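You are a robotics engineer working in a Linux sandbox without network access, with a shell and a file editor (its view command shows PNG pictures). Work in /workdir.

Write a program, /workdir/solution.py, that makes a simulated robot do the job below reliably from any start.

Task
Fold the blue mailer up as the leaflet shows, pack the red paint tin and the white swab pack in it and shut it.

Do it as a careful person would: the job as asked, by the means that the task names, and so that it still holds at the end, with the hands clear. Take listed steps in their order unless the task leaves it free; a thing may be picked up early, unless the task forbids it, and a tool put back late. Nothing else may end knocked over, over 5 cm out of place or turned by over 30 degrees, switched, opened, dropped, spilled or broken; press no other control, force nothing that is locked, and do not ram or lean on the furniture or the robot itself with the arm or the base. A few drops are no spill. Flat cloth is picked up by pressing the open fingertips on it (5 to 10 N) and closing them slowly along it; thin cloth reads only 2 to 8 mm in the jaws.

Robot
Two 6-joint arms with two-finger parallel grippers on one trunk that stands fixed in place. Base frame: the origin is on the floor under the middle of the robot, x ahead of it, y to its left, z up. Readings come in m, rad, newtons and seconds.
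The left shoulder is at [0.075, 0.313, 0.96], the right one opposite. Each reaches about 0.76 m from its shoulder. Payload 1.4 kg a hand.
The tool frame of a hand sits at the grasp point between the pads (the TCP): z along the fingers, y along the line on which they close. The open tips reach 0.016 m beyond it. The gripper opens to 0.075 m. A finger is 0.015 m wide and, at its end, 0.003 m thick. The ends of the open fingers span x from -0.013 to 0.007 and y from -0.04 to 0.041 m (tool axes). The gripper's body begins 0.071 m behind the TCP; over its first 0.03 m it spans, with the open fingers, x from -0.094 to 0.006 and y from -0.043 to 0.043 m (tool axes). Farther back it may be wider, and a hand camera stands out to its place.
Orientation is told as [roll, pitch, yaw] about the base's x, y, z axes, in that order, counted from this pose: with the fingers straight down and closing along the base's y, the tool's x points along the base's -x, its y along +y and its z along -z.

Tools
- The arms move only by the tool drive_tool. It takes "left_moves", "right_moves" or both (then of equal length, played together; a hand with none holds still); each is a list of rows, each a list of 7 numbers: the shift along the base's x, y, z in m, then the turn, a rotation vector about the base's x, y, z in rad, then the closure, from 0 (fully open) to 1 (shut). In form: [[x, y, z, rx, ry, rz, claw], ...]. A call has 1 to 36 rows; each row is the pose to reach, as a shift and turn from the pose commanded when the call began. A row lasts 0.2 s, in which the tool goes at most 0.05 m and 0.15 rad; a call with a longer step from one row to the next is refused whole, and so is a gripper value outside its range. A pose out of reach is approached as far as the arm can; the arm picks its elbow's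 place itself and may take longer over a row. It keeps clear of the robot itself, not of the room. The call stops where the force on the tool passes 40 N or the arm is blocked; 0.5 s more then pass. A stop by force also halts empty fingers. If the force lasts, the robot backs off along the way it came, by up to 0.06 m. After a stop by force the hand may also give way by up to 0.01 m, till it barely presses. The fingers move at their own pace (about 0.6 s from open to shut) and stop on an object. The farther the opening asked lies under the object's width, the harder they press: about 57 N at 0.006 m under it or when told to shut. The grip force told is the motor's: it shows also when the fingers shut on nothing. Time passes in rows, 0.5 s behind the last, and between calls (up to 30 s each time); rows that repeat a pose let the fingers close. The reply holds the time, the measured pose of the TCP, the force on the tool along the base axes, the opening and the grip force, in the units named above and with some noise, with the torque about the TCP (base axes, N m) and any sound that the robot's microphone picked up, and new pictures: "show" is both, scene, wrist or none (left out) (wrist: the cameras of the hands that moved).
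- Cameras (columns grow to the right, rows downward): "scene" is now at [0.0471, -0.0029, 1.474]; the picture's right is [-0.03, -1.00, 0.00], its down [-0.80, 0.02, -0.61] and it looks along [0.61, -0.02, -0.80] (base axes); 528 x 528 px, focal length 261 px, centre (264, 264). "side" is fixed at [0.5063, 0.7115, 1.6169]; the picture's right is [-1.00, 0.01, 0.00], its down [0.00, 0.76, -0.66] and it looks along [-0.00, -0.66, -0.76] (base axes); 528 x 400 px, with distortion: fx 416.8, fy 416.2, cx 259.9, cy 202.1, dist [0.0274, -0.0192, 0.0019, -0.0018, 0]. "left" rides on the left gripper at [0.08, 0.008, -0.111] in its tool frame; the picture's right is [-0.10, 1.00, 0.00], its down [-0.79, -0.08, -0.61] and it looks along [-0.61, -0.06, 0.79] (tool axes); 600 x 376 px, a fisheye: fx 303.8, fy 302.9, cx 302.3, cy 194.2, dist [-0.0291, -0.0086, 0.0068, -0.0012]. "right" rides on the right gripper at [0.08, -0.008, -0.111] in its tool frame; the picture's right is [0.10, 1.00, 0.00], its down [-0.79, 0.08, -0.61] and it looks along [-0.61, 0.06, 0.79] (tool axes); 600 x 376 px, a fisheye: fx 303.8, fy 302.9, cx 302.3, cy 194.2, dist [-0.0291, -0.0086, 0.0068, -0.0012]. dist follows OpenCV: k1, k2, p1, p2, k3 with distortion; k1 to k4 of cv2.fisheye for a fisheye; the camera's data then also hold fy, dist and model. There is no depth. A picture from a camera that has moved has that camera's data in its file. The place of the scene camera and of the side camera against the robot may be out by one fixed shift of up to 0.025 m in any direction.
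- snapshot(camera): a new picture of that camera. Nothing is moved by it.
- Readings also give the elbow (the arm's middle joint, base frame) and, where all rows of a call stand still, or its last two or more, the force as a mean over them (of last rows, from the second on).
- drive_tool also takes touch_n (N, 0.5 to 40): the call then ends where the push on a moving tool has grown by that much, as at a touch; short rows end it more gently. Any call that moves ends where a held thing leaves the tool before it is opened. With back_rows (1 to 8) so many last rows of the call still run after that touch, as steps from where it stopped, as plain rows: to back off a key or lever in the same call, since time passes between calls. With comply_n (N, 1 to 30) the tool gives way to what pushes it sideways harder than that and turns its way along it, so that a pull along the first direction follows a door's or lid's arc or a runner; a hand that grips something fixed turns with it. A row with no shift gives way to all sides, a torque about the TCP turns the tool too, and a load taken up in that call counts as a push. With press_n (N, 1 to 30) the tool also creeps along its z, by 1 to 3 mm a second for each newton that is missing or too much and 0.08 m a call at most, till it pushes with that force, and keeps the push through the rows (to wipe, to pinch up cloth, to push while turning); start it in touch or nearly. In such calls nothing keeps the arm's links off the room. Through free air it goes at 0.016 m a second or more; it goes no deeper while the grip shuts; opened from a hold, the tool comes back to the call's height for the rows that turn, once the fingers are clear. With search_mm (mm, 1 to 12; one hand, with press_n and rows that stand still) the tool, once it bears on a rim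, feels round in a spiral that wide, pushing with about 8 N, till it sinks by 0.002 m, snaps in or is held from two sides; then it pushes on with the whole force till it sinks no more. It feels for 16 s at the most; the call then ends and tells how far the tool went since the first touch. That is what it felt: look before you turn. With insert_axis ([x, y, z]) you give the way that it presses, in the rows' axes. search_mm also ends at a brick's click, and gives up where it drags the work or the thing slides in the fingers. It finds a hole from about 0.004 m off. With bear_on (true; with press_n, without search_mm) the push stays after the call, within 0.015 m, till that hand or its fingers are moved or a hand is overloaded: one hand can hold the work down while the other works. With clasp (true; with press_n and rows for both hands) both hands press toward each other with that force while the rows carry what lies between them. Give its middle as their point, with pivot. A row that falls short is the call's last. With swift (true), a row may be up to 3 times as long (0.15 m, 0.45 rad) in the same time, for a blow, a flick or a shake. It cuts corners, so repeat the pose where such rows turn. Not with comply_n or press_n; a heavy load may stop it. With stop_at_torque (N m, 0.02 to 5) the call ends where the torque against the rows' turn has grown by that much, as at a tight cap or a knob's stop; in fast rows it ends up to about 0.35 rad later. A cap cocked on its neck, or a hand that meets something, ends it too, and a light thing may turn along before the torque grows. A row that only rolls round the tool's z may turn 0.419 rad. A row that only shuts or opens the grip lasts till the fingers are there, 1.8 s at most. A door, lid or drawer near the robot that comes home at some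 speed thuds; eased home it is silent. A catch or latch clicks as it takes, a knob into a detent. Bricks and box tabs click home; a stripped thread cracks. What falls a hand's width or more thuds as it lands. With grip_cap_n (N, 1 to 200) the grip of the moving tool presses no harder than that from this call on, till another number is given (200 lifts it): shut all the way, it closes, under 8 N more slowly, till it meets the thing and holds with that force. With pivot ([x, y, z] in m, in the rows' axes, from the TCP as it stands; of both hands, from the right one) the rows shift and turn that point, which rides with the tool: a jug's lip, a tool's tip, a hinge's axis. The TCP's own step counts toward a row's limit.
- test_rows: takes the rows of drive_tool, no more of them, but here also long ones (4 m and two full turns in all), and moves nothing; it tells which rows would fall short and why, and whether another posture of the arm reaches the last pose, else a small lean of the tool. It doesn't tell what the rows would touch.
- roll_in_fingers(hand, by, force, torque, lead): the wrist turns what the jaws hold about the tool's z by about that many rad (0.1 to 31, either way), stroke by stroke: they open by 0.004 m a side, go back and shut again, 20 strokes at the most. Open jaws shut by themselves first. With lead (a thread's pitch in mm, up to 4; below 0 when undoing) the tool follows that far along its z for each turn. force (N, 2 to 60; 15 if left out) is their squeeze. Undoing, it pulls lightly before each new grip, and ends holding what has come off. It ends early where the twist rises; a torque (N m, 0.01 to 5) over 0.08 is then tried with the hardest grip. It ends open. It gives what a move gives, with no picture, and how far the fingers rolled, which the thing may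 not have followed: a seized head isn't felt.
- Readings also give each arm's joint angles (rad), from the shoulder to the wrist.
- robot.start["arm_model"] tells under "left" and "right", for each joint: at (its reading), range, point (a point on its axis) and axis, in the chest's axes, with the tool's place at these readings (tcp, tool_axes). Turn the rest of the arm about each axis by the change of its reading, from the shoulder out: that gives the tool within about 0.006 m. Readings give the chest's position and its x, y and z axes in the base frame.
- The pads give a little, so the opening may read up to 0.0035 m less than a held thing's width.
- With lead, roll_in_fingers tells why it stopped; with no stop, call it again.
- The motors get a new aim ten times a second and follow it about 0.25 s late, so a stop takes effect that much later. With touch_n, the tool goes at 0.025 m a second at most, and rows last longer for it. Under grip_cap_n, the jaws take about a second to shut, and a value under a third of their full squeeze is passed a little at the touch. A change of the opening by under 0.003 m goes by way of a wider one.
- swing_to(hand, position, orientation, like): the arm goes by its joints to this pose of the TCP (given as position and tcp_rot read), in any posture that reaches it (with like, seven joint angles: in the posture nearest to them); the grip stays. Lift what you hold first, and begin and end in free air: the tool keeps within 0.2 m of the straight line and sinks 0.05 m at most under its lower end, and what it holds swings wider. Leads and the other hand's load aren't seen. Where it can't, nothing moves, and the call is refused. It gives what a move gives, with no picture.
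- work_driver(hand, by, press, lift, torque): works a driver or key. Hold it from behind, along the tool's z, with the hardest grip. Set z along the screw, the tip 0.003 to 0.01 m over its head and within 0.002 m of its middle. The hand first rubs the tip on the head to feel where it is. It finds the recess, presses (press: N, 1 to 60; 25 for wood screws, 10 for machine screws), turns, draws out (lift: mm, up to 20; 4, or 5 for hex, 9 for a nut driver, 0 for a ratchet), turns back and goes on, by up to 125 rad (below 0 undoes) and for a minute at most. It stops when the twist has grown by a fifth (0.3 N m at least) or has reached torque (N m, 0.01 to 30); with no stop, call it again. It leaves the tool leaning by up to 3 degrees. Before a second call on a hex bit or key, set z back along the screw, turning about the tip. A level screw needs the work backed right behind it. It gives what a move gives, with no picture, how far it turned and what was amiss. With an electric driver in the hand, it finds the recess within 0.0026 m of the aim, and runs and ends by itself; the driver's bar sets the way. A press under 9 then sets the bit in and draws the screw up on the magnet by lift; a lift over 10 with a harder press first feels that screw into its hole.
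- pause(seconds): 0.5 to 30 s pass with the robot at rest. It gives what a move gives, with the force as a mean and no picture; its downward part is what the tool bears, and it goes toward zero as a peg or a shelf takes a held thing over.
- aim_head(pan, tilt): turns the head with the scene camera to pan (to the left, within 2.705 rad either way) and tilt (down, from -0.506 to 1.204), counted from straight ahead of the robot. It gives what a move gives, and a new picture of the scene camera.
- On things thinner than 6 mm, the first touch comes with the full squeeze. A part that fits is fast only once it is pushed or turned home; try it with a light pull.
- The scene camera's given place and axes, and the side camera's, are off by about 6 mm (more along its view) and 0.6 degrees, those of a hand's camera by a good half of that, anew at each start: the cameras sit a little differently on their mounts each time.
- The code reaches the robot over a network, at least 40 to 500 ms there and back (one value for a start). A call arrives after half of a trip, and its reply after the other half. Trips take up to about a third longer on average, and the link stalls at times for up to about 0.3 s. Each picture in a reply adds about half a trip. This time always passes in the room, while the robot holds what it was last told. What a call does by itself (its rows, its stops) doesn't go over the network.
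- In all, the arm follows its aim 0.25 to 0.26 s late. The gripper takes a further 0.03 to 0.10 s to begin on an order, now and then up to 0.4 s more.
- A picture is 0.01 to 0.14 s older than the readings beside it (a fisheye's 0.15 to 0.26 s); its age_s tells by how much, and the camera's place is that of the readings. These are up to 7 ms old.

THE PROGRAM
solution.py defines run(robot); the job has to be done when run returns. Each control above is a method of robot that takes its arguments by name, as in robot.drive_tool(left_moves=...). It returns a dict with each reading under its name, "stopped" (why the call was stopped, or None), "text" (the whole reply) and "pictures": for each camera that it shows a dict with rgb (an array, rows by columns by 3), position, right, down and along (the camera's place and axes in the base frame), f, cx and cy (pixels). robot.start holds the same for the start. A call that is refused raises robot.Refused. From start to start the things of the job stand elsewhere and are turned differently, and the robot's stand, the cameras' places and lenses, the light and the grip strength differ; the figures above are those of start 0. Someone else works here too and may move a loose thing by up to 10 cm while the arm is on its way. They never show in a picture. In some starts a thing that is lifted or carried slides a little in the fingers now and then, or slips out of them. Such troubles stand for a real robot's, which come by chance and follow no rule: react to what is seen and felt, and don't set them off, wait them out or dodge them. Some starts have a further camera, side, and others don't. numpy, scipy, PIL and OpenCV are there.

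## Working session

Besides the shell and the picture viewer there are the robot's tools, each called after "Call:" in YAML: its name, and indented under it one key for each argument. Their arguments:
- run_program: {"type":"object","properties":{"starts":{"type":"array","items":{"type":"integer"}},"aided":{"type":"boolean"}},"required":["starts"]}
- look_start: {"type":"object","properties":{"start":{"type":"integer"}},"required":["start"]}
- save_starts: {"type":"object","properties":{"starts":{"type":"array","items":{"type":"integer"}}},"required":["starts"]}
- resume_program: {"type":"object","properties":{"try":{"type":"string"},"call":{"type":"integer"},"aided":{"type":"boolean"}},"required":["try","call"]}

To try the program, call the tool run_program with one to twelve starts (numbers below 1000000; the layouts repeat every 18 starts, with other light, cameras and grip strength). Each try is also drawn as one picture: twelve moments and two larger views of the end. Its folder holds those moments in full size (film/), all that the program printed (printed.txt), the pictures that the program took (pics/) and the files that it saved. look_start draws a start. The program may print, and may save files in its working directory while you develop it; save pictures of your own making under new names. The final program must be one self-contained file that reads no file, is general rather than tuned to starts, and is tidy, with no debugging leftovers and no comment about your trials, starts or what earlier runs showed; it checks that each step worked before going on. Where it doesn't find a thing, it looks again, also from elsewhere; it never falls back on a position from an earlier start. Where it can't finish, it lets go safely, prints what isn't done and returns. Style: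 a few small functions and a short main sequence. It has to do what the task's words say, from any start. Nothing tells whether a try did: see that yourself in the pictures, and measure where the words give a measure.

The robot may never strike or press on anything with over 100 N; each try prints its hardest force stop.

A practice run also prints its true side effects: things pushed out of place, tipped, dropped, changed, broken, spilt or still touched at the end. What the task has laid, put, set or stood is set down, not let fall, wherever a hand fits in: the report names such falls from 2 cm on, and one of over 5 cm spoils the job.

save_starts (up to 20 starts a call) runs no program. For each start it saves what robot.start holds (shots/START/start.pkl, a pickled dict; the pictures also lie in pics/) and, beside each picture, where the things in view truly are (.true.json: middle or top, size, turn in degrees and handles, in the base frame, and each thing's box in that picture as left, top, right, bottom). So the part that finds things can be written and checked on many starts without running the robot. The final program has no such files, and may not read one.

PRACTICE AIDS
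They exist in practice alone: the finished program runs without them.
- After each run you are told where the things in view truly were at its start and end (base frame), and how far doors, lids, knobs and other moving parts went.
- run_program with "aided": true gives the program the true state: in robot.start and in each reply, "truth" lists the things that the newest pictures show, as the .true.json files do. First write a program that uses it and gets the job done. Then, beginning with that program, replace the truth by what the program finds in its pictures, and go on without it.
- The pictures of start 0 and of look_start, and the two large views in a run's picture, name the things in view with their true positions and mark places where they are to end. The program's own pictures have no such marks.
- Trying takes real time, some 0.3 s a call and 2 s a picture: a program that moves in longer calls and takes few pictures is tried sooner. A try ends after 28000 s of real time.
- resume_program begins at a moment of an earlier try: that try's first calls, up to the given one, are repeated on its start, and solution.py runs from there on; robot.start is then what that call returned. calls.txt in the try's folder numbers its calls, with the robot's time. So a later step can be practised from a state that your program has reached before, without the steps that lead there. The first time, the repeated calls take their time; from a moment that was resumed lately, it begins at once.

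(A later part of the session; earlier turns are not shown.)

```bash
cd /workdir; cat dev/core.py | sed -n 1,330p
```

```text
import contextlib
import copy
import re

import cv2
import numpy as np
from scipy.ndimage import map_coordinates
from scipy.spatial.transform import Rotation

HANDS = ('left', 'right')
SIDE = {'left': -1, 'right': 1}
DOWN = np.diag([-1.0, 1.0, -1.0])
UP = np.array([0.0, 0.0, 1.0])
TIP = (0, 0, 16)
OPEN = 75.0
APEX_X, APEX_Y = 5.0, 2.0


class Trouble(Exception):
    """A step of the job could not be done."""


class Mishap(Trouble):
    """A try has gone wrong; it can be made again."""


# ---------------------------------------------------------------- geometry

def cross(a, b):
    a, b = np.asarray(a, float), np.asarray(b, float)
    return a[..., [1, 2, 0]] * b[..., [2, 0, 1]] - a[..., [2, 0, 1]] * b[..., [1, 2, 0]]


def turn(degrees):
    """Rotation matrix of a rotation vector given in degrees."""
    return cv2.Rodrigues(np.radians(np.array(degrees, float)))[0]


def turn_of(matrix):
    return np.degrees(Rotation.from_matrix(matrix).as_rotvec())


def tool(yaw=0, pitch=0, tilt=0):
    """Hand orientation in the mailer's frame. At zero the fingers point down and close along u,
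    with the camera in front. pitch swings the fingertips toward +v, tilt toward +u."""
    return turn([0, -tilt, 0]) @ turn([pitch, 0, 0]) @ turn([0, 0, 90 + yaw]) @ DOWN


class Way:
    """A point of a path: the point `at` of the tool goes to `place` and presses there with `force`."""

    def __init__(self, place, hand, gap=0, force=(0, 0, 0), at=TIP):
        self.place, self.force, self.at = (np.array(vector, float) for vector in (place, force, at))
        self.hand, self.gap = hand, gap

    def but(self, **changes):
        return Way(**{**vars(self), **changes})

    def moved(self, *shift, **changes):
        return self.but(place=self.place + shift, **changes)


# ---------------------------------------------------------------- arms

class Arm:
    """Kinematics of one arm, with a model of its soft, sticky and slightly bent joints."""
    JOINTS = [0, 1, 3, 4, 5, 6]
    STIFFNESS = np.radians([65, 65, 65, 15, 10, 10])        # N m per degree
    FRICTION = np.array([0.22, 0.68, 0.5, 0.45, 0.5, 0.42])  # degrees of lag
    FLEX = np.array([0.08, 0.09, 0.04, 0.3, 0.2, 0.2])      # degrees per N m, not in the readings

    def __init__(self, name, start):
        model, chest = start['arm_model'][name], np.array(start['chest position']) * 1000
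        self.name = name
        self.zero = np.degrees(model['at'])[self.JOINTS]
        self.range = np.degrees(model['range'])[self.JOINTS]
        self.points = np.array(model['point'])[self.JOINTS] * 1000 + chest
        self.axes = np.array(model['axis'])[self.JOINTS]
        self.axes /= np.linalg.norm(self.axes, axis=1)[:, None]
        self.tcp = np.array(model['tcp']) * 1000 + chest
        self.frame = Rotation.from_matrix(np.array(model['tool_axes']).T).as_matrix()
        self.offset = np.zeros(6)
        self.gap = min(OPEN, start[name + '_width'] * 1000)
        self.read(start)
        self.relax()

    def read(self, reply):
        self.reading = np.degrees(reply[self.name + '_joint angles'])[self.JOINTS]
        self.read_pose = (np.array(reply[self.name + '_position']) * 1000,
                          Rotation.from_euler('xyz', reply[self.name + '_tcp_rot']).as_matrix() @ DOWN)
        self.width = reply[self.name + '_width'] * 1000

    def relax(self):
        """The robot has set its aim to where the hand stands."""
        self.aim, self.goal = self.read_pose, self.reading
        self.slack, self.force, self.at = np.zeros(6), np.zeros(3), np.array(TIP, float)

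    def forward(self, q):
        rot, shift, points, axes = np.eye(3), np.zeros(3), [], []
        for axis, point, angle in zip(self.axes, self.points, q - self.zero):
            points.append(rot @ point + shift)
            axes.append(rot @ axis)
            step = turn(axis * angle)
            shift, rot = shift + rot @ (point - step @ point), rot @ step
        return rot @ self.tcp + shift, rot @ self.frame, np.array(points), np.array(axes)

    def inverse(self, place, hand, q):
        """True joint angles for a pose of the TCP, and by how much it is missed.
        The elbow stays bent, because the stretched arm shakes. At a joint's limit the place counts most."""
        low, high = (self.range + [3, -3]).T + self.offset
        low[2] = 45
        free = np.ones(6, bool)
        for _ in range(40):
            p, rot, points, axes = self.forward(q)
            lever = 200 if free.all() else 40
            miss = np.r_[place - p, lever * np.radians(turn_of(hand @ rot.T))]
            jac = np.vstack([cross(axes, p - points).T, lever * axes.T]) * free
            step = np.degrees(np.linalg.solve(jac.T @ jac + 10 * np.eye(6), jac.T @ miss))
            if np.abs(step).max() < 0.003:
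                break
            blocked = ((q <= low) & (step < 0)) | ((q >= high) & (step > 0))
            free &= ~blocked
            if not blocked.any():
                q = np.clip(q + step * min(1, 20 / np.abs(step).max()), low, high)
        return q, np.linalg.norm(miss)

    def torques(self, q, force, at):
        """Joint torques that the arm's weight brings and that a force at the tool needs."""
        p, rot, points, axes = self.forward(q)
        weight = np.zeros(6)
        for mass, centre, n in ((1.0, points[1:3].mean(0), 2), (1.0, points[2:4].mean(0), 3), (0.35, points[3], 3),
                                (0.35, points[4:].mean(0), 4), (0.8, p + rot @ [-30, 0, -90], 6)):
            weight[:n] -= 9.81 * mass * cross(axes[:n], centre - points[:n])[:, 2]
        return weight / 1000, cross(axes, p + rot @ at - points) @ force / 1000

    def bent(self, q):
        """True joint angles, but for the fixed offsets."""
        weight, push = self.torques(q, self.force, self.at)
        return q + self.FLEX * (weight - push)

    def pose(self, q=None):
        """True pose of the TCP."""
        return self.forward(self.bent(self.reading if q is None else q) + self.offset)[:2]

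    def step(self, place, hand, force, at):
        """Next aim that brings the tool's point `at` truly to `place`, pressing with `force`."""
        q, miss = self.inverse(place - hand @ at, hand, self.bent(self.goal) + self.offset)
        weight, push = self.torques(q, force, at)
        goal = q - self.offset - self.FLEX * (weight - push)
        self.slack = np.clip(self.slack + (goal - self.goal) / 0.15, -1, 1)
        self.goal, self.force, self.at = goal, force, at
        aim = goal + push / self.STIFFNESS + self.FRICTION * self.slack
        return self.forward(np.clip(aim, self.range[:, 0] + 0.5, self.range[:, 1] - 0.5))[:2], miss


# ---------------------------------------------------------------- the mailer

def panels():
    """name: (parent, outward direction, distance of the crease, outline), as the blank lies flat."""
    def both(half):
        return half + [(-u, v) for u, v in half[::-1]]

    table = {
        'base': (None, None, 0, both([(98, -59), (98, 59)])),
        'front': ('base', (0, -1), 59, both([(95, -59), (95, -123), (10.5, -123), (7.5, -115.5), (0.1, -112.5)])),
        'back': ('base', (0, 1), 59, both([(95, 59), (95, 124)])),
        'lid': ('back', (0, 1), 124, both([(87, 124), (87, 239)])),
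        'tuck': ('lid', (0, 1), 239, both([(82, 239), (82, 280), (77, 291), (66, 296)]))}
    ear = [(95, 62.5), (145, 62.5), (148, 65.5), (148, 108), (124, 119.5), (95, 120.5)]
    wing = [(87, 125), (105, 131.5), (118, 143), (130, 158), (142, 177), (142, 215), (87, 231)]
    for hand, s in SIDE.items():
        for name, parent, crease, outline in (
                ('front ear', 'front', 95, [(u, -v) for u, v in ear]),
                ('back ear', 'back', 95, ear),
                ('wing', 'lid', 87, wing),
                ('outer', 'base', 98, [(98, -60), (163.3, -60), (163.3, 60), (98, 60)]),
                ('top', hand + ' outer', 163.3, [(163.3, -56.5), (170, -56.5), (170, 56.5), (163.3, 56.5)]),
                ('inner', hand + ' top', 170, [(170, -56.5), (233, -53.5), (233, 53.5), (170, 56.5)])):
            table[f'{hand} {name}'] = (parent, (s, 0), crease, [(s * u, v) for u, v in outline])
    return table


def outline_points(outline, spacing=5):
    """Points along an outline, the outward normal at each, and which of them are corners."""
    corners = np.array(outline, float)
    sense = np.sign(cv2.contourArea(corners.astype(np.float32), True))
    points, normals, is_corner = [], [], []
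    for a, b in zip(corners, np.roll(corners, -1, 0)):
        length = np.linalg.norm(b - a)
        count = max(1, round(length / spacing))
        for k in range(count):
            points.append([*(a + (b - a) * k / count), 0])
            normals.append([sense * (b - a)[1] / length, -sense * (b - a)[0] / length, 0])
            is_corner.append(k == 0)
    return np.array(points), np.array(normals), np.array(is_corner)


PANELS = panels()
CREASES = [*list(PANELS)[1:], 'base']
OUTLINES = [outline_points(panel[3]) for panel in PANELS.values()]
CORNER = np.concatenate([outline[2] for outline in OUTLINES])
CUTS = np.cumsum([len(outline[0]) for outline in OUTLINES])[:-1]


def panel_frames(angles):
    """For each panel, the rotation and shift from the flat blank to the folded mailer.
    The angle of the base tells how far the whole is tipped back on the foot of its back wall."""
    tipped, foot = turn([-angles.get('base', 0), 0, 0]), np.array([0, 59, 0])
    frames = {'base': (tipped, 1.5 * UP + foot - tipped @ foot)}
    for name in CREASES[:-1]:
        parent, (du, dv), crease, _ = PANELS[name]
        angle = angles.get(name, 0)
        rot, shift = frames[parent]
        fold, pivot = turn([dv * angle, -du * angle, 0]), crease * np.array([du, dv, 0])
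        frames[name] = rot @ fold, shift + rot @ (pivot - fold @ pivot)
    return frames


# ---------------------------------------------------------------- pictures

class Picture:
    """A camera picture, sorted into the mailer's blue, bright background and the rest."""

    def __init__(self, name, data, arm=None):
        self.name, self.data, self.arm = name, data, arm
        self.place = np.array(data['position']) * 1000
        self.axes = np.array([data['right'], data['down'], data['along']], float)
        rgb = data['rgb'].astype(np.float32)
        self.chroma = np.maximum(rgb[..., 2] - rgb[..., 0], -30)
        tint, light = (rgb[..., 2] - rgb[..., 0]) / (rgb.sum(2) + 30), rgb.sum(2)
        self.clear = np.ones(light.shape, np.uint8)
        self.dark = (tint < 0.06) & (light < 0.55 * np.percentile(light, 85))
        if arm:
            self.joints, self.width = arm.bent(arm.reading), arm.width
            self.read_pose, self.model_pose = arm.read_pose, arm.forward(arm.reading)[:2]
            self.hide_fingers()
        self.blue = ((tint > 0.09) * self.clear).astype(np.float32)
        self.ground = ((tint < 0.01) * (light > 0.4 * np.percentile(light, 80)) * self.clear).astype(np.float32)
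        _, labels, stats, _ = cv2.connectedComponentsWithStats(self.ground.astype(np.uint8))
        self.vote = (self.blue - self.ground * (stats[labels, cv2.CC_STAT_AREA] > 0.015 * light.size))[::2, ::2]

    def hide_fingers(self):
        place, hand = self.read_pose
        sections = ((16, -9, 3), (-12, -30, 9), (-37, -55, 20), (-55, -94, 28), (-80, -94, 28))
        parts = [[(x, s * (self.width / 2 + y), z) for z, back, thick in sections for x in (6, back)
                  for y in (0, thick)] for s in (-1, 1)]
        parts.append([(x, y, z) for x in (10, -94) for y in np.linspace(-58, 58, 7) for z in (-66, -105)])
        for part in parts:
            pixels = self.project(np.array(part) @ hand.T + place, self.place, self.axes)
            cv2.fillConvexPoly(self.clear, cv2.convexHull(pixels.astype(np.int32)), 0)
        self.clear = cv2.erode(self.clear, np.ones((21, 21), np.uint8))

    def fingertips(self, errors):
        """Pixels of the two fingertips, given the errors of the camera's mount."""
        place, hand = self.read_pose
        tips = np.array([(APEX_X, s * (self.width / 2 + APEX_Y), 16) for s in (-1, 1)]) @ hand.T + place
        return self.project(tips, self.place + hand @ errors[3:6], self.axes @ turn(hand @ errors[:3]).T)

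    def find_fingertips(self):
        """Pixels at which the two dark fingers end."""
        solid = cv2.morphologyEx(self.dark.astype(np.uint8), cv2.MORPH_OPEN, np.ones((3, 3), np.uint8))
        found = []
        for column, row in self.fingertips(np.zeros(6)).astype(int):
            labels = cv2.connectedComponents(solid[row - 35:row + 45, column - 40:column + 40])[1]
            rows, columns = np.nonzero(labels == np.bincount(labels[-1], minlength=2)[1:].argmax() + 1)
            top = rows <= rows.min() + 2 if len(rows) else []
            found.append((columns[top].mean() + column - 40, rows.min() + row - 35) if len(rows) else (np.nan,) * 2)
        return np.array(found)

    def camera(self, errors):
        """True place and axes of the camera, given the errors of its mount and of its arm's joints."""
        if not self.arm:
            return self.place + errors[3:6], self.axes @ turn(errors[:3]).T
        (p0, r0), (p1, r1) = self.model_pose, self.arm.forward(self.joints + errors[6:12])[:2]
        place, hand = self.read_pose
        swing = r1 @ r0.T
        return (place + p1 - p0 + swing @ (self.place - place + hand @ errors[3:6]),
                self.axes @ (swing @ turn(hand @ errors[:3])).T)

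    def project(self, points, place, axes):
        data = self.data
        x, y, z = np.moveaxis((points - place) @ axes.T, -1, 0)
        if data.get('model') == 'fisheye':
            radius = np.hypot(x, y) + 1e-9
            angle = np.arctan2(radius, z)
            scale = angle * np.polyval([*data['dist'][::-1], 1], np.minimum(angle, 1.3) ** 2) / radius
        else:
            scale = 1 / np.maximum(z, 1)
        return np.stack([data['cx'] + data['f'] * x * scale, data['cy'] + data.get('fy', data['f']) * y * scale], -1)

    def cover(self, pixels, scale=1.0):
        """Mask of the mailer's panels, whose outline points lie at these pixels."""
        mask = np.zeros(np.ceil(np.array(self.blue.shape) * scale).astype(int), np.uint8)
        for outline in np.split(np.clip(pixels * scale * 8, -3e4, 3e4).astype(np.int32), CUTS):
            cv2.fillPoly(mask, [outline], 1, shift=3)
        return mask

    def find_edges(self, pixels, normals, reach):
        """Along each normal, the distance to where blue gives way to background, and whether it does."""
        span = np.arange(-reach.max() - 4, reach.max() + 4, 0.5)
        where = pixels[:, None] + span[:, None] * normals[:, None]
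        chroma, blue, ground = (map_coordinates(layer, [where[..., 1], where[..., 0]], order=1)
                                for layer in (self.chroma, self.blue, self.ground))
        fall = (chroma[:, 6:-10] - chroma[:, 10:-6]) * (blue[:, 3:-13] > 0.5)
        fall *= (np.maximum(ground[:, 13:-3], ground[:, 16:]) > 0.5) * (np.abs(span[8:-8]) <= reach[:, None])
        best = (fall / (1 + (span[8:-8] / reach[:, None]) ** 2)).argmax(1)
        return span[8:-8][best], fall.max(1) > 5


class Belief:
    """Kalman estimate of the arms' and cameras' errors, the mailer's pose and its crease angles."""
    CAMERA = {'left': np.arange(12), 'right': np.arange(12, 24), 'scene': np.arange(24, 30)}
    SHAKE, TRUNK, POSE = np.arange(30, 36), np.arange(36, 42), np.arange(42, 46)
    BLEED = {'left': 46, 'right': 47, 'scene': 48}
    ANGLES = np.arange(49, 49 + len(CREASES))

    def __init__(self):
        hand = [0.3] * 3 + [3, 3, 5] + [2, 1, 1, 3, 2, 2.5]
        scene, trunk = [0.7] * 3 + [14] * 3, [0.5, 0.7, 3, 4, 4, 4]
        spread = hand * 2 + scene + [0] * 6 + trunk + [0, 0, 20, 0] + [0.15, 0.15, 0.3] + [0.05] * len(CREASES)
        self.mean, self.cov = np.zeros(len(spread)), np.diag(np.square(spread))
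        self.mean[self.POSE] = 400, 0, 740, -90
        self.mean[list(self.BLEED.values())] = 0.1, 0.1, 1.2
        self.mean[self.TRUNK[1]] = 0.7
        self.random = np.random.default_rng(0)

    def angles(self, x=None):
        return dict(zip(CREASES, (self.mean if x is None else x)[self.ANGLES]))

    def from_room(self, place, axes, x):
```

```bash
cd /workdir; sed -n 330,680p dev/core.py
```

```text
    def from_room(self, place, axes, x):
        """A pose in the room, in the frame that the arms stand in."""
        swing, chest = turn(x[self.TRUNK[:3]]), 960 * UP
        return swing @ (place - chest) + chest + x[self.TRUNK[3:]], swing @ axes

    def frame(self, x=None):
        """Origin and axes of the mailer: u to its right, v toward its lid, w up."""
        x = self.mean if x is None else x
        return self.from_room(x[self.POSE[:3]], turn(x[self.POSE[3]] * UP), x)

    def reset(self, index, value, spread):
        self.cov[index, :] = self.cov[:, index] = 0
        self.mean[index], self.cov[index, index] = value, np.square(spread)

    def expect(self, crease, angle, spread):
        self.reset(self.ANGLES[CREASES.index(crease)], angle, spread)

    def loosen(self, shift, yaw):
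        index = self.POSE[[0, 1, 3]]
        self.cov[index, index] += np.square([shift, shift, yaw])

    def camera(self, picture, x=None):
        x = self.mean if x is None else x
        errors = x[self.CAMERA[picture.name]]
        if picture.arm:
            return picture.camera(errors + np.r_[np.zeros(6), x[self.SHAKE]])
        place, axes = picture.camera(errors)
        place, axes = self.from_room(place, axes.T, x)
        return place, axes.T

    def pixels(self, picture, x, outward=0):
        """Where the outlines of the panels' visible faces lie in a picture."""
        place, axes = self.camera(picture, x)
        origin, frame = self.frame(x)
        eye, points = (place - origin) @ frame, []
        for (rot, shift), (flat, normals, _) in zip(panel_frames(self.angles(x)).values(), OUTLINES):
            face = 1.5 * np.clip((eye - shift) @ rot[:, 2] / 1.5, -1, 1)
            points.append((flat + outward * normals + face * UP) @ rot.T + shift)
        return picture.project(np.concatenate(points) @ frame.T + origin, place, axes)

    def overlap(self, picture, x):
        return float(picture.vote[picture.cover(self.pixels(picture, x), 0.5) > 0].sum())

    def search(self, pictures, root, rounds=7, count=70):
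        """Rough fit: the state, in units of its spread, at which the panels best cover the blue."""
        centre, width, best = np.zeros(len(root)), 1.0, (-np.inf, None)
        for _ in range(rounds):
            tries = centre + width * self.random.standard_normal((count, len(root)))
            tries[0] = centre
            scores = np.array([sum(self.overlap(p, self.mean + root @ z) for p in pictures) for z in tries])
            order = np.argsort(-scores)
            best = max(best, (scores[order[0]], tries[order[0]]), key=lambda pair: pair[0])
            centre, width = (tries[order[:5]].mean(0) + best[1]) / 2, width * 0.65
        return best[1]

    def sweep(self, pictures):
        """Rough fit of the mailer's pose and of its loose creases, one after the other."""
        spread, start = np.sqrt(np.diag(self.cov)), self.mean.copy()
        loose = [i for i in np.r_[self.POSE[[0, 1, 3]], self.ANGLES] if spread[i] > 1.5]
        sizes = [np.sqrt(np.sum(picture.vote > 0) + 500) for picture in pictures]

        def score(x):
            doubt = 0.1 * np.sum(((x - start)[loose] / spread[loose]) ** 2)
            return sum(self.overlap(picture, x) / size for picture, size in zip(pictures, sizes)) - doubt

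        best = score(self.mean)
        for width, count in ((3, 12), (2, 8), (0.8, 4), (0.4, 4), (0.2, 2), (0.1, 2)):
            for i in sorted(loose, key=lambda i: -spread[i] * (1 + (i in self.POSE))):
                if width * spread[i] > 1.2:
                    tries = self.mean + np.outer(np.linspace(-width, width, count) * spread[i], np.arange(len(start)) == i)
                    scores = [score(x) for x in tries]
                    if max(scores) > best:
                        best, self.mean = max(scores), tries[np.argmax(scores)]

    def agreement(self, picture):
        """Share of the mailer's expected shape in a picture that is blue and not background."""
        votes = picture.vote[picture.cover(self.pixels(picture, self.mean), 0.5) > 0]
        return (np.sum(votes > 0) + 1) / (np.sum(votes != 0) + 1)

    def edge_terms(self, picture, x, root, reach):
        """Misfit of the mailer's outline in a picture (pixels) and its derivative by the state."""
        pixels = self.pixels(picture, x)
        along = np.concatenate([np.roll(p, -1, 0) - p for p in np.split(pixels, CUTS)])
        normals = along[:, ::-1] * [1, -1] / (np.linalg.norm(along, axis=1)[:, None] + 1e-9)
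        normals *= np.where(((self.pixels(picture, x, 1) - pixels) * normals).sum(1) < 0, -1, 1)[:, None]
        free = 1 - picture.cover(pixels).astype(np.float32)
        use = ~CORNER & (np.linalg.norm(along, axis=1) > 0.5)
        for distance in (2.5, 5):
            use &= map_coordinates(free, (pixels + distance * normals).T[::-1], order=0) > 0
        jac = np.zeros((use.sum(), len(x)))
        if not use.any():
            return np.zeros(0), jac
        for i in np.r_[self.CAMERA[picture.name], self.SHAKE, self.TRUNK, self.POSE, self.ANGLES]:
            if self.cov[i, i] < 0.01:
                continue
            moved = self.pixels(picture, x + 0.01 * np.eye(len(x))[i])
            jac[:, i] = ((moved - pixels) * normals)[use].sum(1) / 0.01
        jac[:, self.BLEED[picture.name]] = -1
        jac, pixels = jac @ root, pixels - x[self.BLEED[picture.name]] * normals
        reach = np.minimum(reach, 3 + 3 * np.linalg.norm(jac, axis=1))
        misfit, found = picture.find_edges(pixels[use], normals[use], reach)
        return misfit[found], jac[found]

    def fit_mount(self, pictures):
        """Place a hand's camera by where it sees that hand's own open fingertips."""
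        picture, index = pictures[0], self.CAMERA[pictures[0].name][:6]
        seen = np.nanmedian([p.find_fingertips() for p in pictures], axis=0)
        expected, jac = picture.fingertips(self.mean[index]), np.zeros((4, len(self.mean)))
        for i, change in zip(index, np.eye(6)):
            jac[:, i] = (picture.fingertips(self.mean[index] + 0.1 * change) - expected).ravel() / 0.1
        misfit, spread = (seen - expected).ravel(), jac @ self.cov @ jac.T + 2 * np.eye(4)
        if misfit @ np.linalg.solve(spread, misfit) < 30:
            gain = self.cov @ jac.T @ np.linalg.inv(spread)
            self.mean, self.cov = self.mean + gain @ misfit, self.cov - gain @ jac @ self.cov

    def update(self, pictures, rough=False):
        """Fit the state to pictures. Returns how many outline points of each agree with it."""
        self.reset(self.SHAKE, 0, 0.15)
        values, vectors = np.linalg.eigh(self.cov)
        root = vectors * np.sqrt(np.maximum(values, 0))
        z = self.search(pictures, root) if rough else np.zeros(len(root))
        for reach in (18, 12, 8, 5, 3, 3)[0 if rough else 1:]:
            terms = [self.edge_terms(picture, self.mean + root @ z, root, reach) for picture in pictures]
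            misfit, jac = (np.concatenate(part) for part in zip(*terms))
            step = np.zeros(len(z))
            for _ in range(5):
                weight = 0.3 / (1 + ((misfit - jac @ step) / max(0.8, reach / 5)) ** 2) / max(1, reach / 5) ** 2
                normal = jac.T @ (jac * weight[:, None]) + np.eye(len(z))
                step = np.linalg.solve(normal, jac.T @ (weight * misfit) - z)
            z = z + step
        self.mean, self.cov = self.mean + root @ z, root @ np.linalg.solve(normal, root.T)
        return [int((np.abs(misfit) < 1.5).sum()) for misfit, _ in terms]


# ---------------------------------------------------------------- the robot

class Worker:
    """Moves both hands in the mailer's frame and keeps the belief up to date."""

    def __init__(self, robot):
        self.robot = robot
        self.arms = {name: Arm(name, robot.start) for name in HANDS}
        self.belief = Belief()
        self.reply, self.pictures = robot.start, []
        self.place, self.placed = (350, 0), False
        self.holder = self.pinch = None
        self.loose, self.clicks = [], 0

    def frame(self):
        """Origin and axes in which paths are given: the mailer's or, until it lies there, those of its work place."""
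        x = self.belief.mean.copy()
        if not self.placed:
            x[Belief.POSE[[0, 1, 3]]] = *self.place, -90
        return self.belief.frame(x)

    def tip(self, name, at=TIP):
        """Where a point of a hand truly is, in the mailer's frame."""
        (place, hand), (origin, frame) = self.arms[name].pose(), self.frame()
        return (place + hand @ at - origin) @ frame

    def here(self, name, at=None):
        """The last path point of a hand."""
        arm, (origin, frame) = self.arms[name], self.frame()
        place, hand = arm.pose(arm.goal)
        at = arm.at if at is None else np.array(at, float)
        return Way((place + hand @ at - origin) @ frame, frame.T @ hand, arm.gap, arm.force @ frame, at)

    def leg(self, ends, speed):
        """Aims, row by row, for the hands to go straight to these path points together."""
        origin, frame = self.frame()
        starts = {name: self.here(name, end.at) for name, end in ends.items()}
        swings = {name: turn_of(end.hand @ starts[name].hand.T) for name, end in ends.items()}
        count = int(np.ceil(max(max(np.linalg.norm(end.place - starts[name].place) / speed,
                                    np.linalg.norm(swings[name]) / min(6.5, speed * 0.6),
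                                    np.linalg.norm(end.force - starts[name].force) / 2.5, 0.1)
                                for name, end in ends.items())))
        rows = []
        for share in np.arange(1, count + 1) / count:
            row = {}
            for name, end in ends.items():
                arm, start = self.arms[name], starts[name]
                place = start.place + share * (end.place - start.place)
                force = start.force + share * (end.force - start.force)
                aim, miss = arm.step(origin + frame @ place, frame @ turn(share * swings[name]) @ start.hand,
                                     frame @ force, start.at)
                self.note_miss(name, miss)
                arm.gap = start.gap + share * (end.gap - start.gap)
                row[name] = (*aim, arm.gap)
            rows.append(row)
        return rows

    def note_miss(self, name, miss):
        pass

    def move(self, speed=30, hold=0, **paths):
        """Drive the hands along paths, point by point together; speed is in mm a row."""
        options = {key: paths.pop(key) for key in list(paths) if key not in HANDS}
        rows = []
        for i in range(max(map(len, paths.values()))):
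            rows += self.leg({name: path[i] for name, path in paths.items() if i < len(path)},
                             speed[min(i, len(speed) - 1)] if np.ndim(speed) else speed)
        self.play(rows + [{}] * hold, options)

    def play(self, rows, options):
        """Send rows of aims in calls that the robot accepts. Card that gives way between the fingers
        ends a call early: then go on."""
        moving = {name for row in rows for name in row} or HANDS
        for _ in range(12):
            last, fine = {name: (*arm.aim, arm.gap) for name, arm in self.arms.items()}, []
            stay, last = last, {name: last[name] for name in moving}
            for row in rows:
                row = {**last, **row}
                swings = {name: turn_of(row[name][1] @ last[name][1].T) for name in row}
                count = int(1 + max(max(np.linalg.norm(row[name][0] - last[name][0]) / 48,
                                        np.linalg.norm(swings[name]) / 8.4) for name in row))
                for share in np.arange(1, count + 1) / count:
                    fine.append({name: (last[name][0] + share * (row[name][0] - last[name][0]),
                                        turn(share * swings[name]) @ last[name][1], row[name][2]) for name in row})
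                last = row
            done = self.send(fine[:36], options)
            if done == len(fine):
                return
            rows = fine[done:]
            if self.reply['stopped']:
                moving, rows = HANDS, [{**stay, **row} for row in rows]

    def send(self, rows, options):
        """One call of the robot; returns how many of its rows are done."""
        moves = {}
        for name in rows[0]:
            place, hand = self.arms[name].aim
            moves[name + '_moves'] = [[*map(float, (row[name][0] - place) / 1000),
                                       *map(float, np.radians(turn_of(row[name][1] @ hand.T))),
                                       float(np.clip(1 - row[name][2] / OPEN, 0, 1))] for row in rows]
        reply = self.reply = self.robot.drive_tool(**moves, **options)
        self.clicks += reply['text'].count('click')
        for name, arm in self.arms.items():
            arm.read(reply)
            arm.aim = arm.read_pose if reply['stopped'] else rows[-1].get(name, arm.aim)[:2]
        early = re.search(r'row (\d+).*left the tool', reply['stopped'] or '')
        if early:
            return max(0, min(int(early[1]), len(rows)) - 2)
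        if reply['stopped']:
            for arm in self.arms.values():
                arm.relax()
        if reply['stopped'] or 'out of reach' in reply['text']:
            raise Mishap('a hand was stopped')
        return len(rows)

    def settle(self):
        """With both hands in free air, take out what is left between the aims and the hands."""
        for arm in self.arms.values():
            (p0, r0), (p1, r1) = arm.forward(arm.goal)[:2], arm.forward(arm.reading)[:2]
            if np.linalg.norm(p1 - p0) > 3.5:
                arm.aim, arm.goal = (arm.aim[0] + p1 - p0, r1 @ r0.T @ arm.aim[1]), arm.reading

    def picture(self, name):
        return Picture(name, self.robot.snapshot(camera=name)['pictures'][name], self.arms.get(name))

    def look(self, *cameras, rough=False):
        """Fit the belief to new pictures. If they do not agree with it, search again for a mailer
        that has been moved. Returns whether they agree."""
        self.pictures, fits = [self.picture(name) for name in cameras], []
        for doubt in ((0, 0), (50, 12)):
            belief = copy.deepcopy(self.belief)
            belief.loosen(*doubt)
            if not rough or any(doubt):
                belief.sweep(self.pictures)
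            support = [belief.update([picture], rough)[0] for picture in self.pictures]
            agreement = np.mean([belief.agreement(picture) for picture in self.pictures])
            fits.append((sum(support) * agreement ** 4, agreement, belief))
            self.note_fit(support, agreement)
            if agreement > 0.92:
                break
        _, agreement, belief = max(fits, key=lambda fit: fit[0])
        self.belief.mean, self.belief.cov = belief.mean, belief.cov
        self.recalibrate()
        return agreement > 0.85

    def note_fit(self, support, agreement):
        pass

    def recalibrate(self):
        for name, arm in self.arms.items():
            arm.offset = self.belief.mean[Belief.CAMERA[name][6:]]


def find_blank(worker):
    """First guess at the flat blank's pose from the scene camera, then a fit to its outline."""
    belief, picture = worker.belief, worker.picture('scene')
    count, labels, stats, _ = cv2.connectedComponentsWithStats(picture.blue.astype(np.uint8))
    if count < 2:
        return False
    rows, columns = np.nonzero(labels == 1 + stats[1:, cv2.CC_STAT_AREA].argmax())
    data = picture.data
    rays = np.c_[(columns - data['cx']) / data['f'], (rows - data['cy']) / data['f'], np.ones(len(rows))] @ picture.axes
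    depths = (belief.mean[belief.POSE[2]] - picture.place[2]) / np.minimum(rays[:, 2], -0.1)
    middle = np.average(picture.place + depths[:, None] * rays, axis=0, weights=depths ** 3)
    guesses = []
    for yaw in range(-180, 180, 6):
        x = belief.mean.copy()
        x[belief.POSE[[0, 1, 3]]] = *(middle - turn(yaw * UP) @ [0, 55, 0])[:2], yaw
        guesses.append((belief.overlap(picture, x), *x[belief.POSE[[0, 1, 3]]]))
    belief.reset(belief.POSE[[0, 1, 3]], max(guesses)[1:], [30, 30, 6])
    return belief.update([picture], rough=True)[0] > 120


# ---------------------------------------------------------------- the things to pack

ITEMS = {'tin': (120, 52, 19), 'swab pack': (82, 50, 20)}


def find_item(worker, picture, item, height=0):
    """Middle (u, v) of an item that lies at this height and the direction of its length, or None."""
    length, width, thickness = ITEMS[item]
    (origin, frame), (place, axes) = worker.frame(), worker.belief.camera(picture)
    grid = np.stack(np.meshgrid(np.arange(-700, 700, 2.0), np.arange(-300, 450, 2.0), height + thickness / 2), -1)[:, :, 0]
    points = grid @ frame.T + origin
    pixels = picture.project(points, place, axes).astype(np.float32)
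    seen = cv2.remap(picture.clear, pixels, None, cv2.INTER_NEAREST) * ((points - place) @ axes[2] > 30) > 0
    rgb = cv2.remap(cv2.blur(picture.data['rgb'], (2, 2)), pixels + 0.5, None, cv2.INTER_LINEAR).astype(np.float32)
    light = rgb.sum(2) + 30
    redness, tint = (rgb[..., 0] - rgb[..., 1]) / light, (rgb[..., 2] - rgb[..., 0]) / light
    desk = seen & (tint < -0.02) & (np.hypot(grid[..., 0], 2 * grid[..., 1] - 200) < 480)
    if desk.sum() < 500:
        return None
    redness, light = redness - np.median(redness[desk]), light / np.median(light[desk])
    if item == 'tin':
        mark = body = redness > 0.11
    else:
        mark = (redness < -0.07) & (rgb[..., 1] > rgb[..., 2] + 3)
        body = mark | (tint > np.median(tint[desk]) + 0.035) & (tint < 0.05) & (light > 0.6)
    mask = cv2.morphologyEx((body & seen).astype(np.uint8), cv2.MORPH_OPEN, np.ones((3, 3), np.uint8))
    mask = cv2.morphologyEx(mask, cv2.MORPH_CLOSE, np.ones((7, 7), np.uint8))
    best = (0.5, None)
    for contour in cv2.findContours(mask, cv2.RETR_EXTERNAL, cv2.CHAIN_APPROX_SIMPLE)[0]:
        (column, row), sides, angle = cv2.minAreaRect(contour)
        middle = grid[0, 0, :2] + [2 * column, 2 * row]
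        angle += 90 * (sides[1] > sides[0])
        eye = ((place - origin) @ frame - [*middle, height]) @ turn(angle * UP)
        misfit = np.abs(np.log((2 * np.sort(sides)[::-1] + 2) / ([length, width] + thickness * np.abs(eye[:2] / eye[2])))).sum()
        inside = cv2.drawContours(np.zeros_like(mask), [contour], 0, 1, -1) > 0 if misfit < best[0] else None
        if inside is not None and mark[inside].mean() > 0.04:
            best = misfit, (*middle, angle)
    return best[1]
```

```bash
cd /workdir; for s in 33 18 29 6 12 17 19 22 25 26 34; do echo "#### $s"; grep -v '^t=' runs/082_start$s/out.txt | awk '/== fold_lid_wing right/{f=1} /== shut/{f=0} f' | grep -E 'SNAP|LOOK|MISHAP|AGAIN' | sed -E 's/SNAP [0-9]+ [0-9-]+ [0-9-]+ [0-9.-]+ //; s/LOOK.* T [0-9-]+ [0-9-]+ [0-9.-]+/LOOK/' | tr '\n' '|' | cut -c1-600; echo; done
```

```text
#### 33
LOOK front=89/87|lid=6 rw=43|rw=66|lid=1 rw=108|lid=5 rw=167|LOOK lid=-4/1 rw=91/89|LOOK |lw=33|lw=67|lw=122|back=88 lw=170 lid=-2|LOOK front=88/84 lw=91/89|back=84 lid=-17 tuck=102|lid=47 tuck=22|LOOK lid=17/23 tuck=50/50|

#### 18
LOOK |lid=7 rw=35|rw=61|lid=1 rw=112|rw=167|LOOK rw=91/91|LOOK |lw=33|lw=62|lw=115 lid=-2|lw=168|LOOK back=88/90 lw=90/89|back=84 lid=-18 tuck=102|lid=57 tuck=14|LOOK lid=25/28 tuck=51/46|

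#### 29
LOOK front=88/87|lid=7 rw=38|rw=64|lid=2 rw=109|rw=167|LOOK rw=89/88|LOOK |lw=30|lw=63|front=84 lw=114 lid=-2|lw=168|LOOK front=89/84 back=88/90 lw=90/89|back=84 lid=-18 tuck=103|lid=51 tuck=18|LOOK lid=21/25 tuck=51/51|

#### 6
LOOK |lid=2 rw=49|rw=23|||LOOK lid=-4/1 rw=86/23|LOOK rw=86/23|lw=24|lw=60 lid=8|lw=116 lid=-2|lw=168|LOOK back=87/90 lw=92/92 rw=86/22|back=84 lid=-19 tuck=103|lid=56 rw=10 tuck=15|LOOK lid=24/27 tuck=50/46 rw=87/10|

#### 12
LOOK |lid=3 rw=44|rw=68|lid=-1 rw=111|lid=3 rw=168|LOOK rw=95/93|LOOK |front=85 lw=32|lw=62|lw=114 lid=-2|lw=168|LOOK back=87/90 lw=95/94|back=84 lid=-19 tuck=103|lid=53 tuck=17|LOOK lid=21/25 tuck=54/48|

#### 17
LOOK front=88/87|rw=34|lid=7 rw=62|lid=1 rw=112|rw=168|LOOK rw=94/93|LOOK |lw=31|lw=63|front=84 lw=112 lid=-3|lw=168|LOOK front=89/84 back=88/90 lid=1/-1 lw=93/93|back=84 lid=-19 tuck=104|lid=50 tuck=20|LOOK lid=20/23 tuck=51/50|

#### 19
LOOK |lid=7 rw=34|rw=62|lid=1 rw=112|rw=167|LOOK rw=91/90|LOOK |lw=32|lw=62|front=84 lw=112|lw=167 lid=-2|LOOK front=88/84 back=89/91 lw=91/89|back=84 lid=-16 tuck=102|lid=57 tuck=13|LOOK lid=25/29 tuck=50/43|

#### 22
LOOK |lid=7 rw=36|rw=64|lid=1 rw=114|rw=168|LOOK rw=94/92|LOOK |lw=27|lw=62|lw=117 lid=-2|lw=168|LOOK front=89/84 back=88/90 lw=93/91|back=84 lid=-17 tuck=102|lid=54 tuck=18|LOOK lid=23/26 tuck=53/49|

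#### 25
LOOK front=88/87|lid=7 rw=36|rw=64|lid=1 rw=113|rw=168|LOOK rw=92/91|LOOK |lw=30 lid=10|lw=60|lw=117 lid=-1|lw=169|LOOK front=89/85 back=88/90 lw=91/90|back=84 lid=-18 tuck=103|lid=50 tuck=20|LOOK lid=21/23 tuck=50/52|

#### 26
LOOK front=88/87|lid=8 rw=34|rw=63|lid=1 rw=111|rw=166|LOOK rw=92/92|LOOK |front=84 lw=28|lw=60|lw=116 lid=-2|lw=169|LOOK front=89/84 back=88/90 lw=91/92|back=84 lid=-17 tuck=103|lid=55 tuck=17|LOOK lid=25/27 tuck=56/48|

#### 34
LOOK front=88/87 ri=91/98|lid=7 rw=37|rw=65|lid=2 rw=111|lid=5 rw=166|LOOK lid=-2/1 rw=88/87 rt=88/81|LOOK rt=88/81 ri=91/98|front=84 lw=33|lw=64|lw=118 lid=-1|back=90 lw=169|LOOK front=89/84 lw=92/91 rt=88/81 ri=91/99|back=84 lid=-16 tuck=101|li=93 lt=87 lid=50 tuck=19|LOOK lid=21/24 tuck=54/49 rt=88/80 ri=91/99|
```

```bash
cd /workdir; for s in 33 18 29 12 17 19 22 25 26 34; do echo "#### $s"; grep -v '^t=' runs/082_start$s/out.txt | awk '/== shut/{f=1} f' | grep -E 'SNAP|LOOK|MISHAP|AGAIN' | sed -E 's/SNAP [0-9]+ [0-9-]+ [0-9-]+ [0-9.-]+ //; s/LOOK.* T [0-9-]+ [0-9-]+ [0-9.-]+/LOOK/; s/lid=/l/g; s/tuck=/t/g; s/back=/b/g; s/front=/f/g' | tr '\n' '|' | cut -c1-330; echo; done; for d in runs/081*; do echo $d;  grep -v '^t=' $d/out.txt | awk '/== shut/{f=1} f' | grep -E 'SNAP|LOOK|MISHAP|AGAIN' | sed -E 's/SNAP [0-9]+ [0-9-]+ [0-9-]+ [0-9.-]+ //; s/LOOK.* T [0-9-]+ [0-9-]+ [0-9.-]+/LOOK/; s/lid=/l/g; s/tuck=/t/g; s/back=/b/g; s/front=/f/g' | tr '\n' '|' | cut -c1-200; echo; done; cat runs/082_start33/pics/*side*.true.json 2>/dev/null | tail -c 1500 | tr -d ' \n' | cut -c1-1500
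```

```text
#### 33
l42 t104|l48 t121|t127|l52 t131|l60|l69|l73|l84 t90|l97 t82|LOOK l83/82 t89/91||

#### 18
l49 t101|l54 t107|t126|t133|t136|b86 l65|l72 t133||l75|l81 t106|base=15 l92 t124|LOOK l54/54 t79/79 base=0/0||AGAIN the lid is not shut|l73|base=3|l77 t74|MISHAP a hand was stopped|LOOK l53/54 base=0/0|l73||l79 t71|l83 t61|l74 t63|l82|l85 t53|b86 t47|b91|MISHAP the tuck flap does not go in|LOOK b85/91 l59/55 t66/64|l57 t66||l63|

#### 29
l47 t101|l53 t109|l56 t118|l53 t130|l58|l69|l76|b86 l85 t90|l96 t83|LOOK l104/86 t77/90||

#### 12
b86 l50 t94|l55 t104|l60 t110|t117|t127|l66|l72|t124|l77 t122|l84 t91|l96 t84|LOOK l102/88 t78/89||

#### 17
b87 l48 t98|l55 t108|l61 t114|l54 t127|t134|l63|l72 t130||l83 t93|l94 t85|LOOK l96/83 t80/92||

#### 19
b86 l51 t92|l54 t103|l59 t114|t122|t128|l65|l72|t126|l83 t91|l96 t83|LOOK l108/87 t73/90||

#### 22
l49 t101|l52 t107|t115|t128|l58|l69|l74 t125|b86 l83 t91|l96 t82|LOOK l99/87 t78/89||

#### 25
b86 l42 t104|l51 t113|t124|t131|l57|l66|l72 t128|l82 t92|l96 t83|LOOK l103/84 t77/91||

#### 26
l45 t98|l51 t113|l56 t121|l53 t130|l56 t134|l65|b86 l74 t130|l77 t97|base=15 l90 t123|LOOK l54/52 t78/78 base=0/0||AGAIN the lid is not shut|l58|l62|l68|l76 t74|l83 t59|l87 t43|l90 t26|l92 t8||MISHAP the tuck flap does not go in|LOOK l35/58 t70/32|l61|l63|l69|l76|l86|l89 t29|l92 t12|t3|l95 t-15|MISHAP the tuck flap does not go i

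#### 34
b88 l47 t104|l53 t110|l59 t115|t121|t129|l66|l70|||MISHAP the tuck flap does not go in|LOOK l32/45 t57/77 rt=88/80 ri=91/99|l62 t91|t100|l69|l73 t104|l80|l85|l88|l84 t92|l94 t85|LOOK l94/87 t82/90 rt=88/80 ri=91/99||

runs/081_start12

runs/081_start17
b86 l39 t99|l46|l59|l71|l81 t96|t92|l96 t83|LOOK f88/84 l89/96 lt=80/86 li=99/93 rt=80/88 ri=99/91|SNAP 795 None |

runs/081_start18
l52 t93|l64|l73 t79|l78 t71|l85 t49|l92 t15|LOOK l81/56 t89/36 lt=80/87 li=99/92 rt=80/89 ri=99/91||

runs/081_start2

runs/081_start23
l47 t95|l60|l71|l81 t92||l96 t82|LOOK f89/84 l89/96 lt=80/88 li=99/92 rt=80/88 ri=99/91|SNAP 654 None |

runs/081_start27
b86 l45 t94|l50|l64 t92||l81 t94|t92|l96 t83|LOOK f88/84 l88/96 lt=80/87 li=99/92 rt=80/88 ri=99/92|SNAP 805 None |

runs/081_start28

runs/081_start29
l46 t96|l53 t99|l66 t92|t101|t121|t89|l71 t126|LOOK l82/42 t92/74 lt=80/87 li=99/92 rt=80/88 ri=99/91||

runs/081_start3
b86 l42 t99|l46|l60 t95|l72|l80|t92|l96 t83|LOOK f89/84 l89/96 lt=80/86 li=99/93 rt=80/88 ri=99/92|SNAP 636 None |

runs/081_start32
l47 t93|l52|l65 t89|l72 t82|l77 t74|l85 t50|l92 t18|LOOK f89/84 l80/56 t93/38 lt=80/87 li=99/92 rt=80/88 ri=99/91||

runs/081_start33

runs/081_start6
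```

```bash
cd /workdir; python3 dev/mon.py 082_start6 3 0.9 389_side 395_side 401_side 410_side 417_side 424_side 340_right 342_right 344_right
```

```text
(no output)
```

View /workdir/pics/a.png

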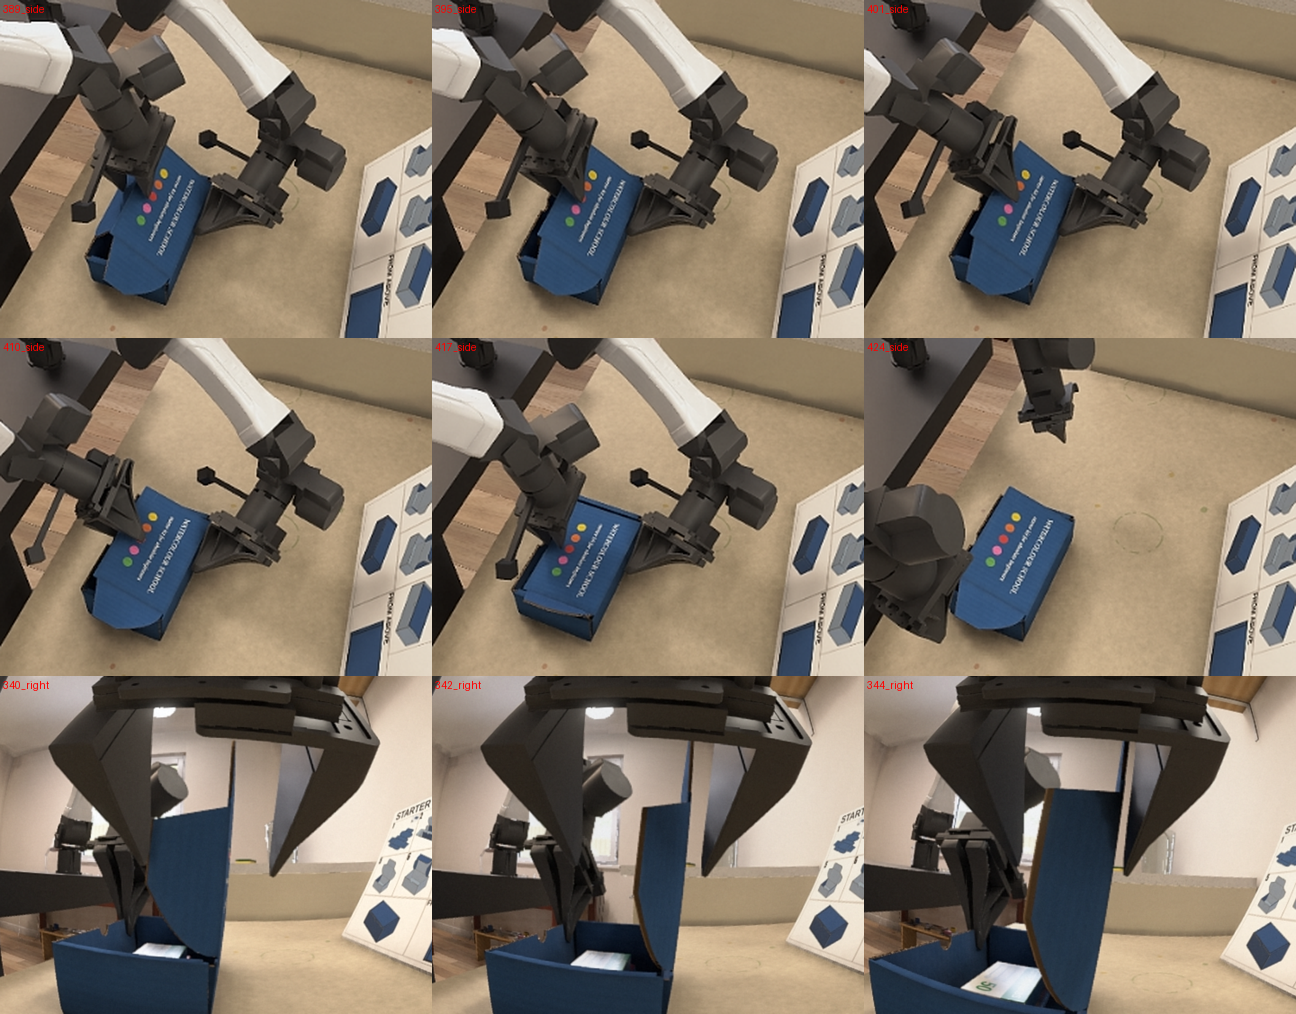

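```bash
cd /workdir; for d in runs/0[6-8]*; do f=$d/out.txt; [ -f $f ] && echo "$(basename $d) $(date -r $f +%H:%M) $(grep -m1 -o '^t=[0-9.]*' $f) .. $(grep -o '^t=[0-9./]*' $f | tail -1) $(grep -c . $d/calls.txt)"; done | grep -v -E '^08[12]' | tail -32
```

```text
072_start10 19:49 t=555.4 .. t=615.6 292
073_start14 20:18 t=4.1 .. t=336.1 145
073_start8 20:23 t=2.7 .. t=293.8 149
074_start0 21:12 t=4.2 .. t=277.8/889 149
074_start1 21:10 t=3.6 .. t=246.9/770 134
074_start11 21:18 t=3.0 .. t=389.8/1396 168
074_start13 21:17 t=4.1 .. t=335.0/1185 156
074_start14 21:18 t=4.0 .. t=391.9/1346 176
074_start15 21:06 t=2.6 .. t=206.3/547 120
074_start16 21:09 t=3.5 .. t=245.4/761 131
074_start4 21:14 t=3.7 .. t=298.2/1091 147
074_start5 21:09 t=3.8 .. t=272.6/859 145
074_start7 21:11 t=3.9 .. t=300.6/937 140
074_start8 21:15 t=3.0 .. t=313.9/1176 156
074_start9 21:07 t=2.4 .. t=224.4/658 128
075_start0 21:56 t=4.3 .. t=436.2/1387 216
075_start1 21:50 t=3.8 .. t=321.6/1082 164
075_start11 21:53 t=3.2 .. t=387.0/1332 162
075_start13 21:55 t=4.3 .. t=401.0/1397 190
075_start14 21:54 t=4.4 .. t=391.5/1239 175
075_start15 21:47 t=2.7 .. t=329.6/948 166
075_start16 21:51 t=3.8 .. t=310.2/1158 154
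075_start4 21:51 t=4.2 .. t=331.7/1104 165
075_start5 21:52 t=3.7 .. t=347.8/1179 183
075_start7 21:53 t=4.3 .. t=373.4/1213 163
075_start8 21:50 t=2.9 .. t=310.2/1053 156
075_start9 21:52 t=2.4 .. t=336.4/1172 178
076_start8 22:21 t=272.7 .. t=296.1/988 155
077_start8 23:37 t=272.7 .. t=290.1/54 147
078_start8 23:39 t=272.7 .. t=297.2/84 155
079_start8 23:42 t=272.7 .. t=295.1/66 151
080_start8 23:46 t=272.7 .. t=291.2/100 148
```

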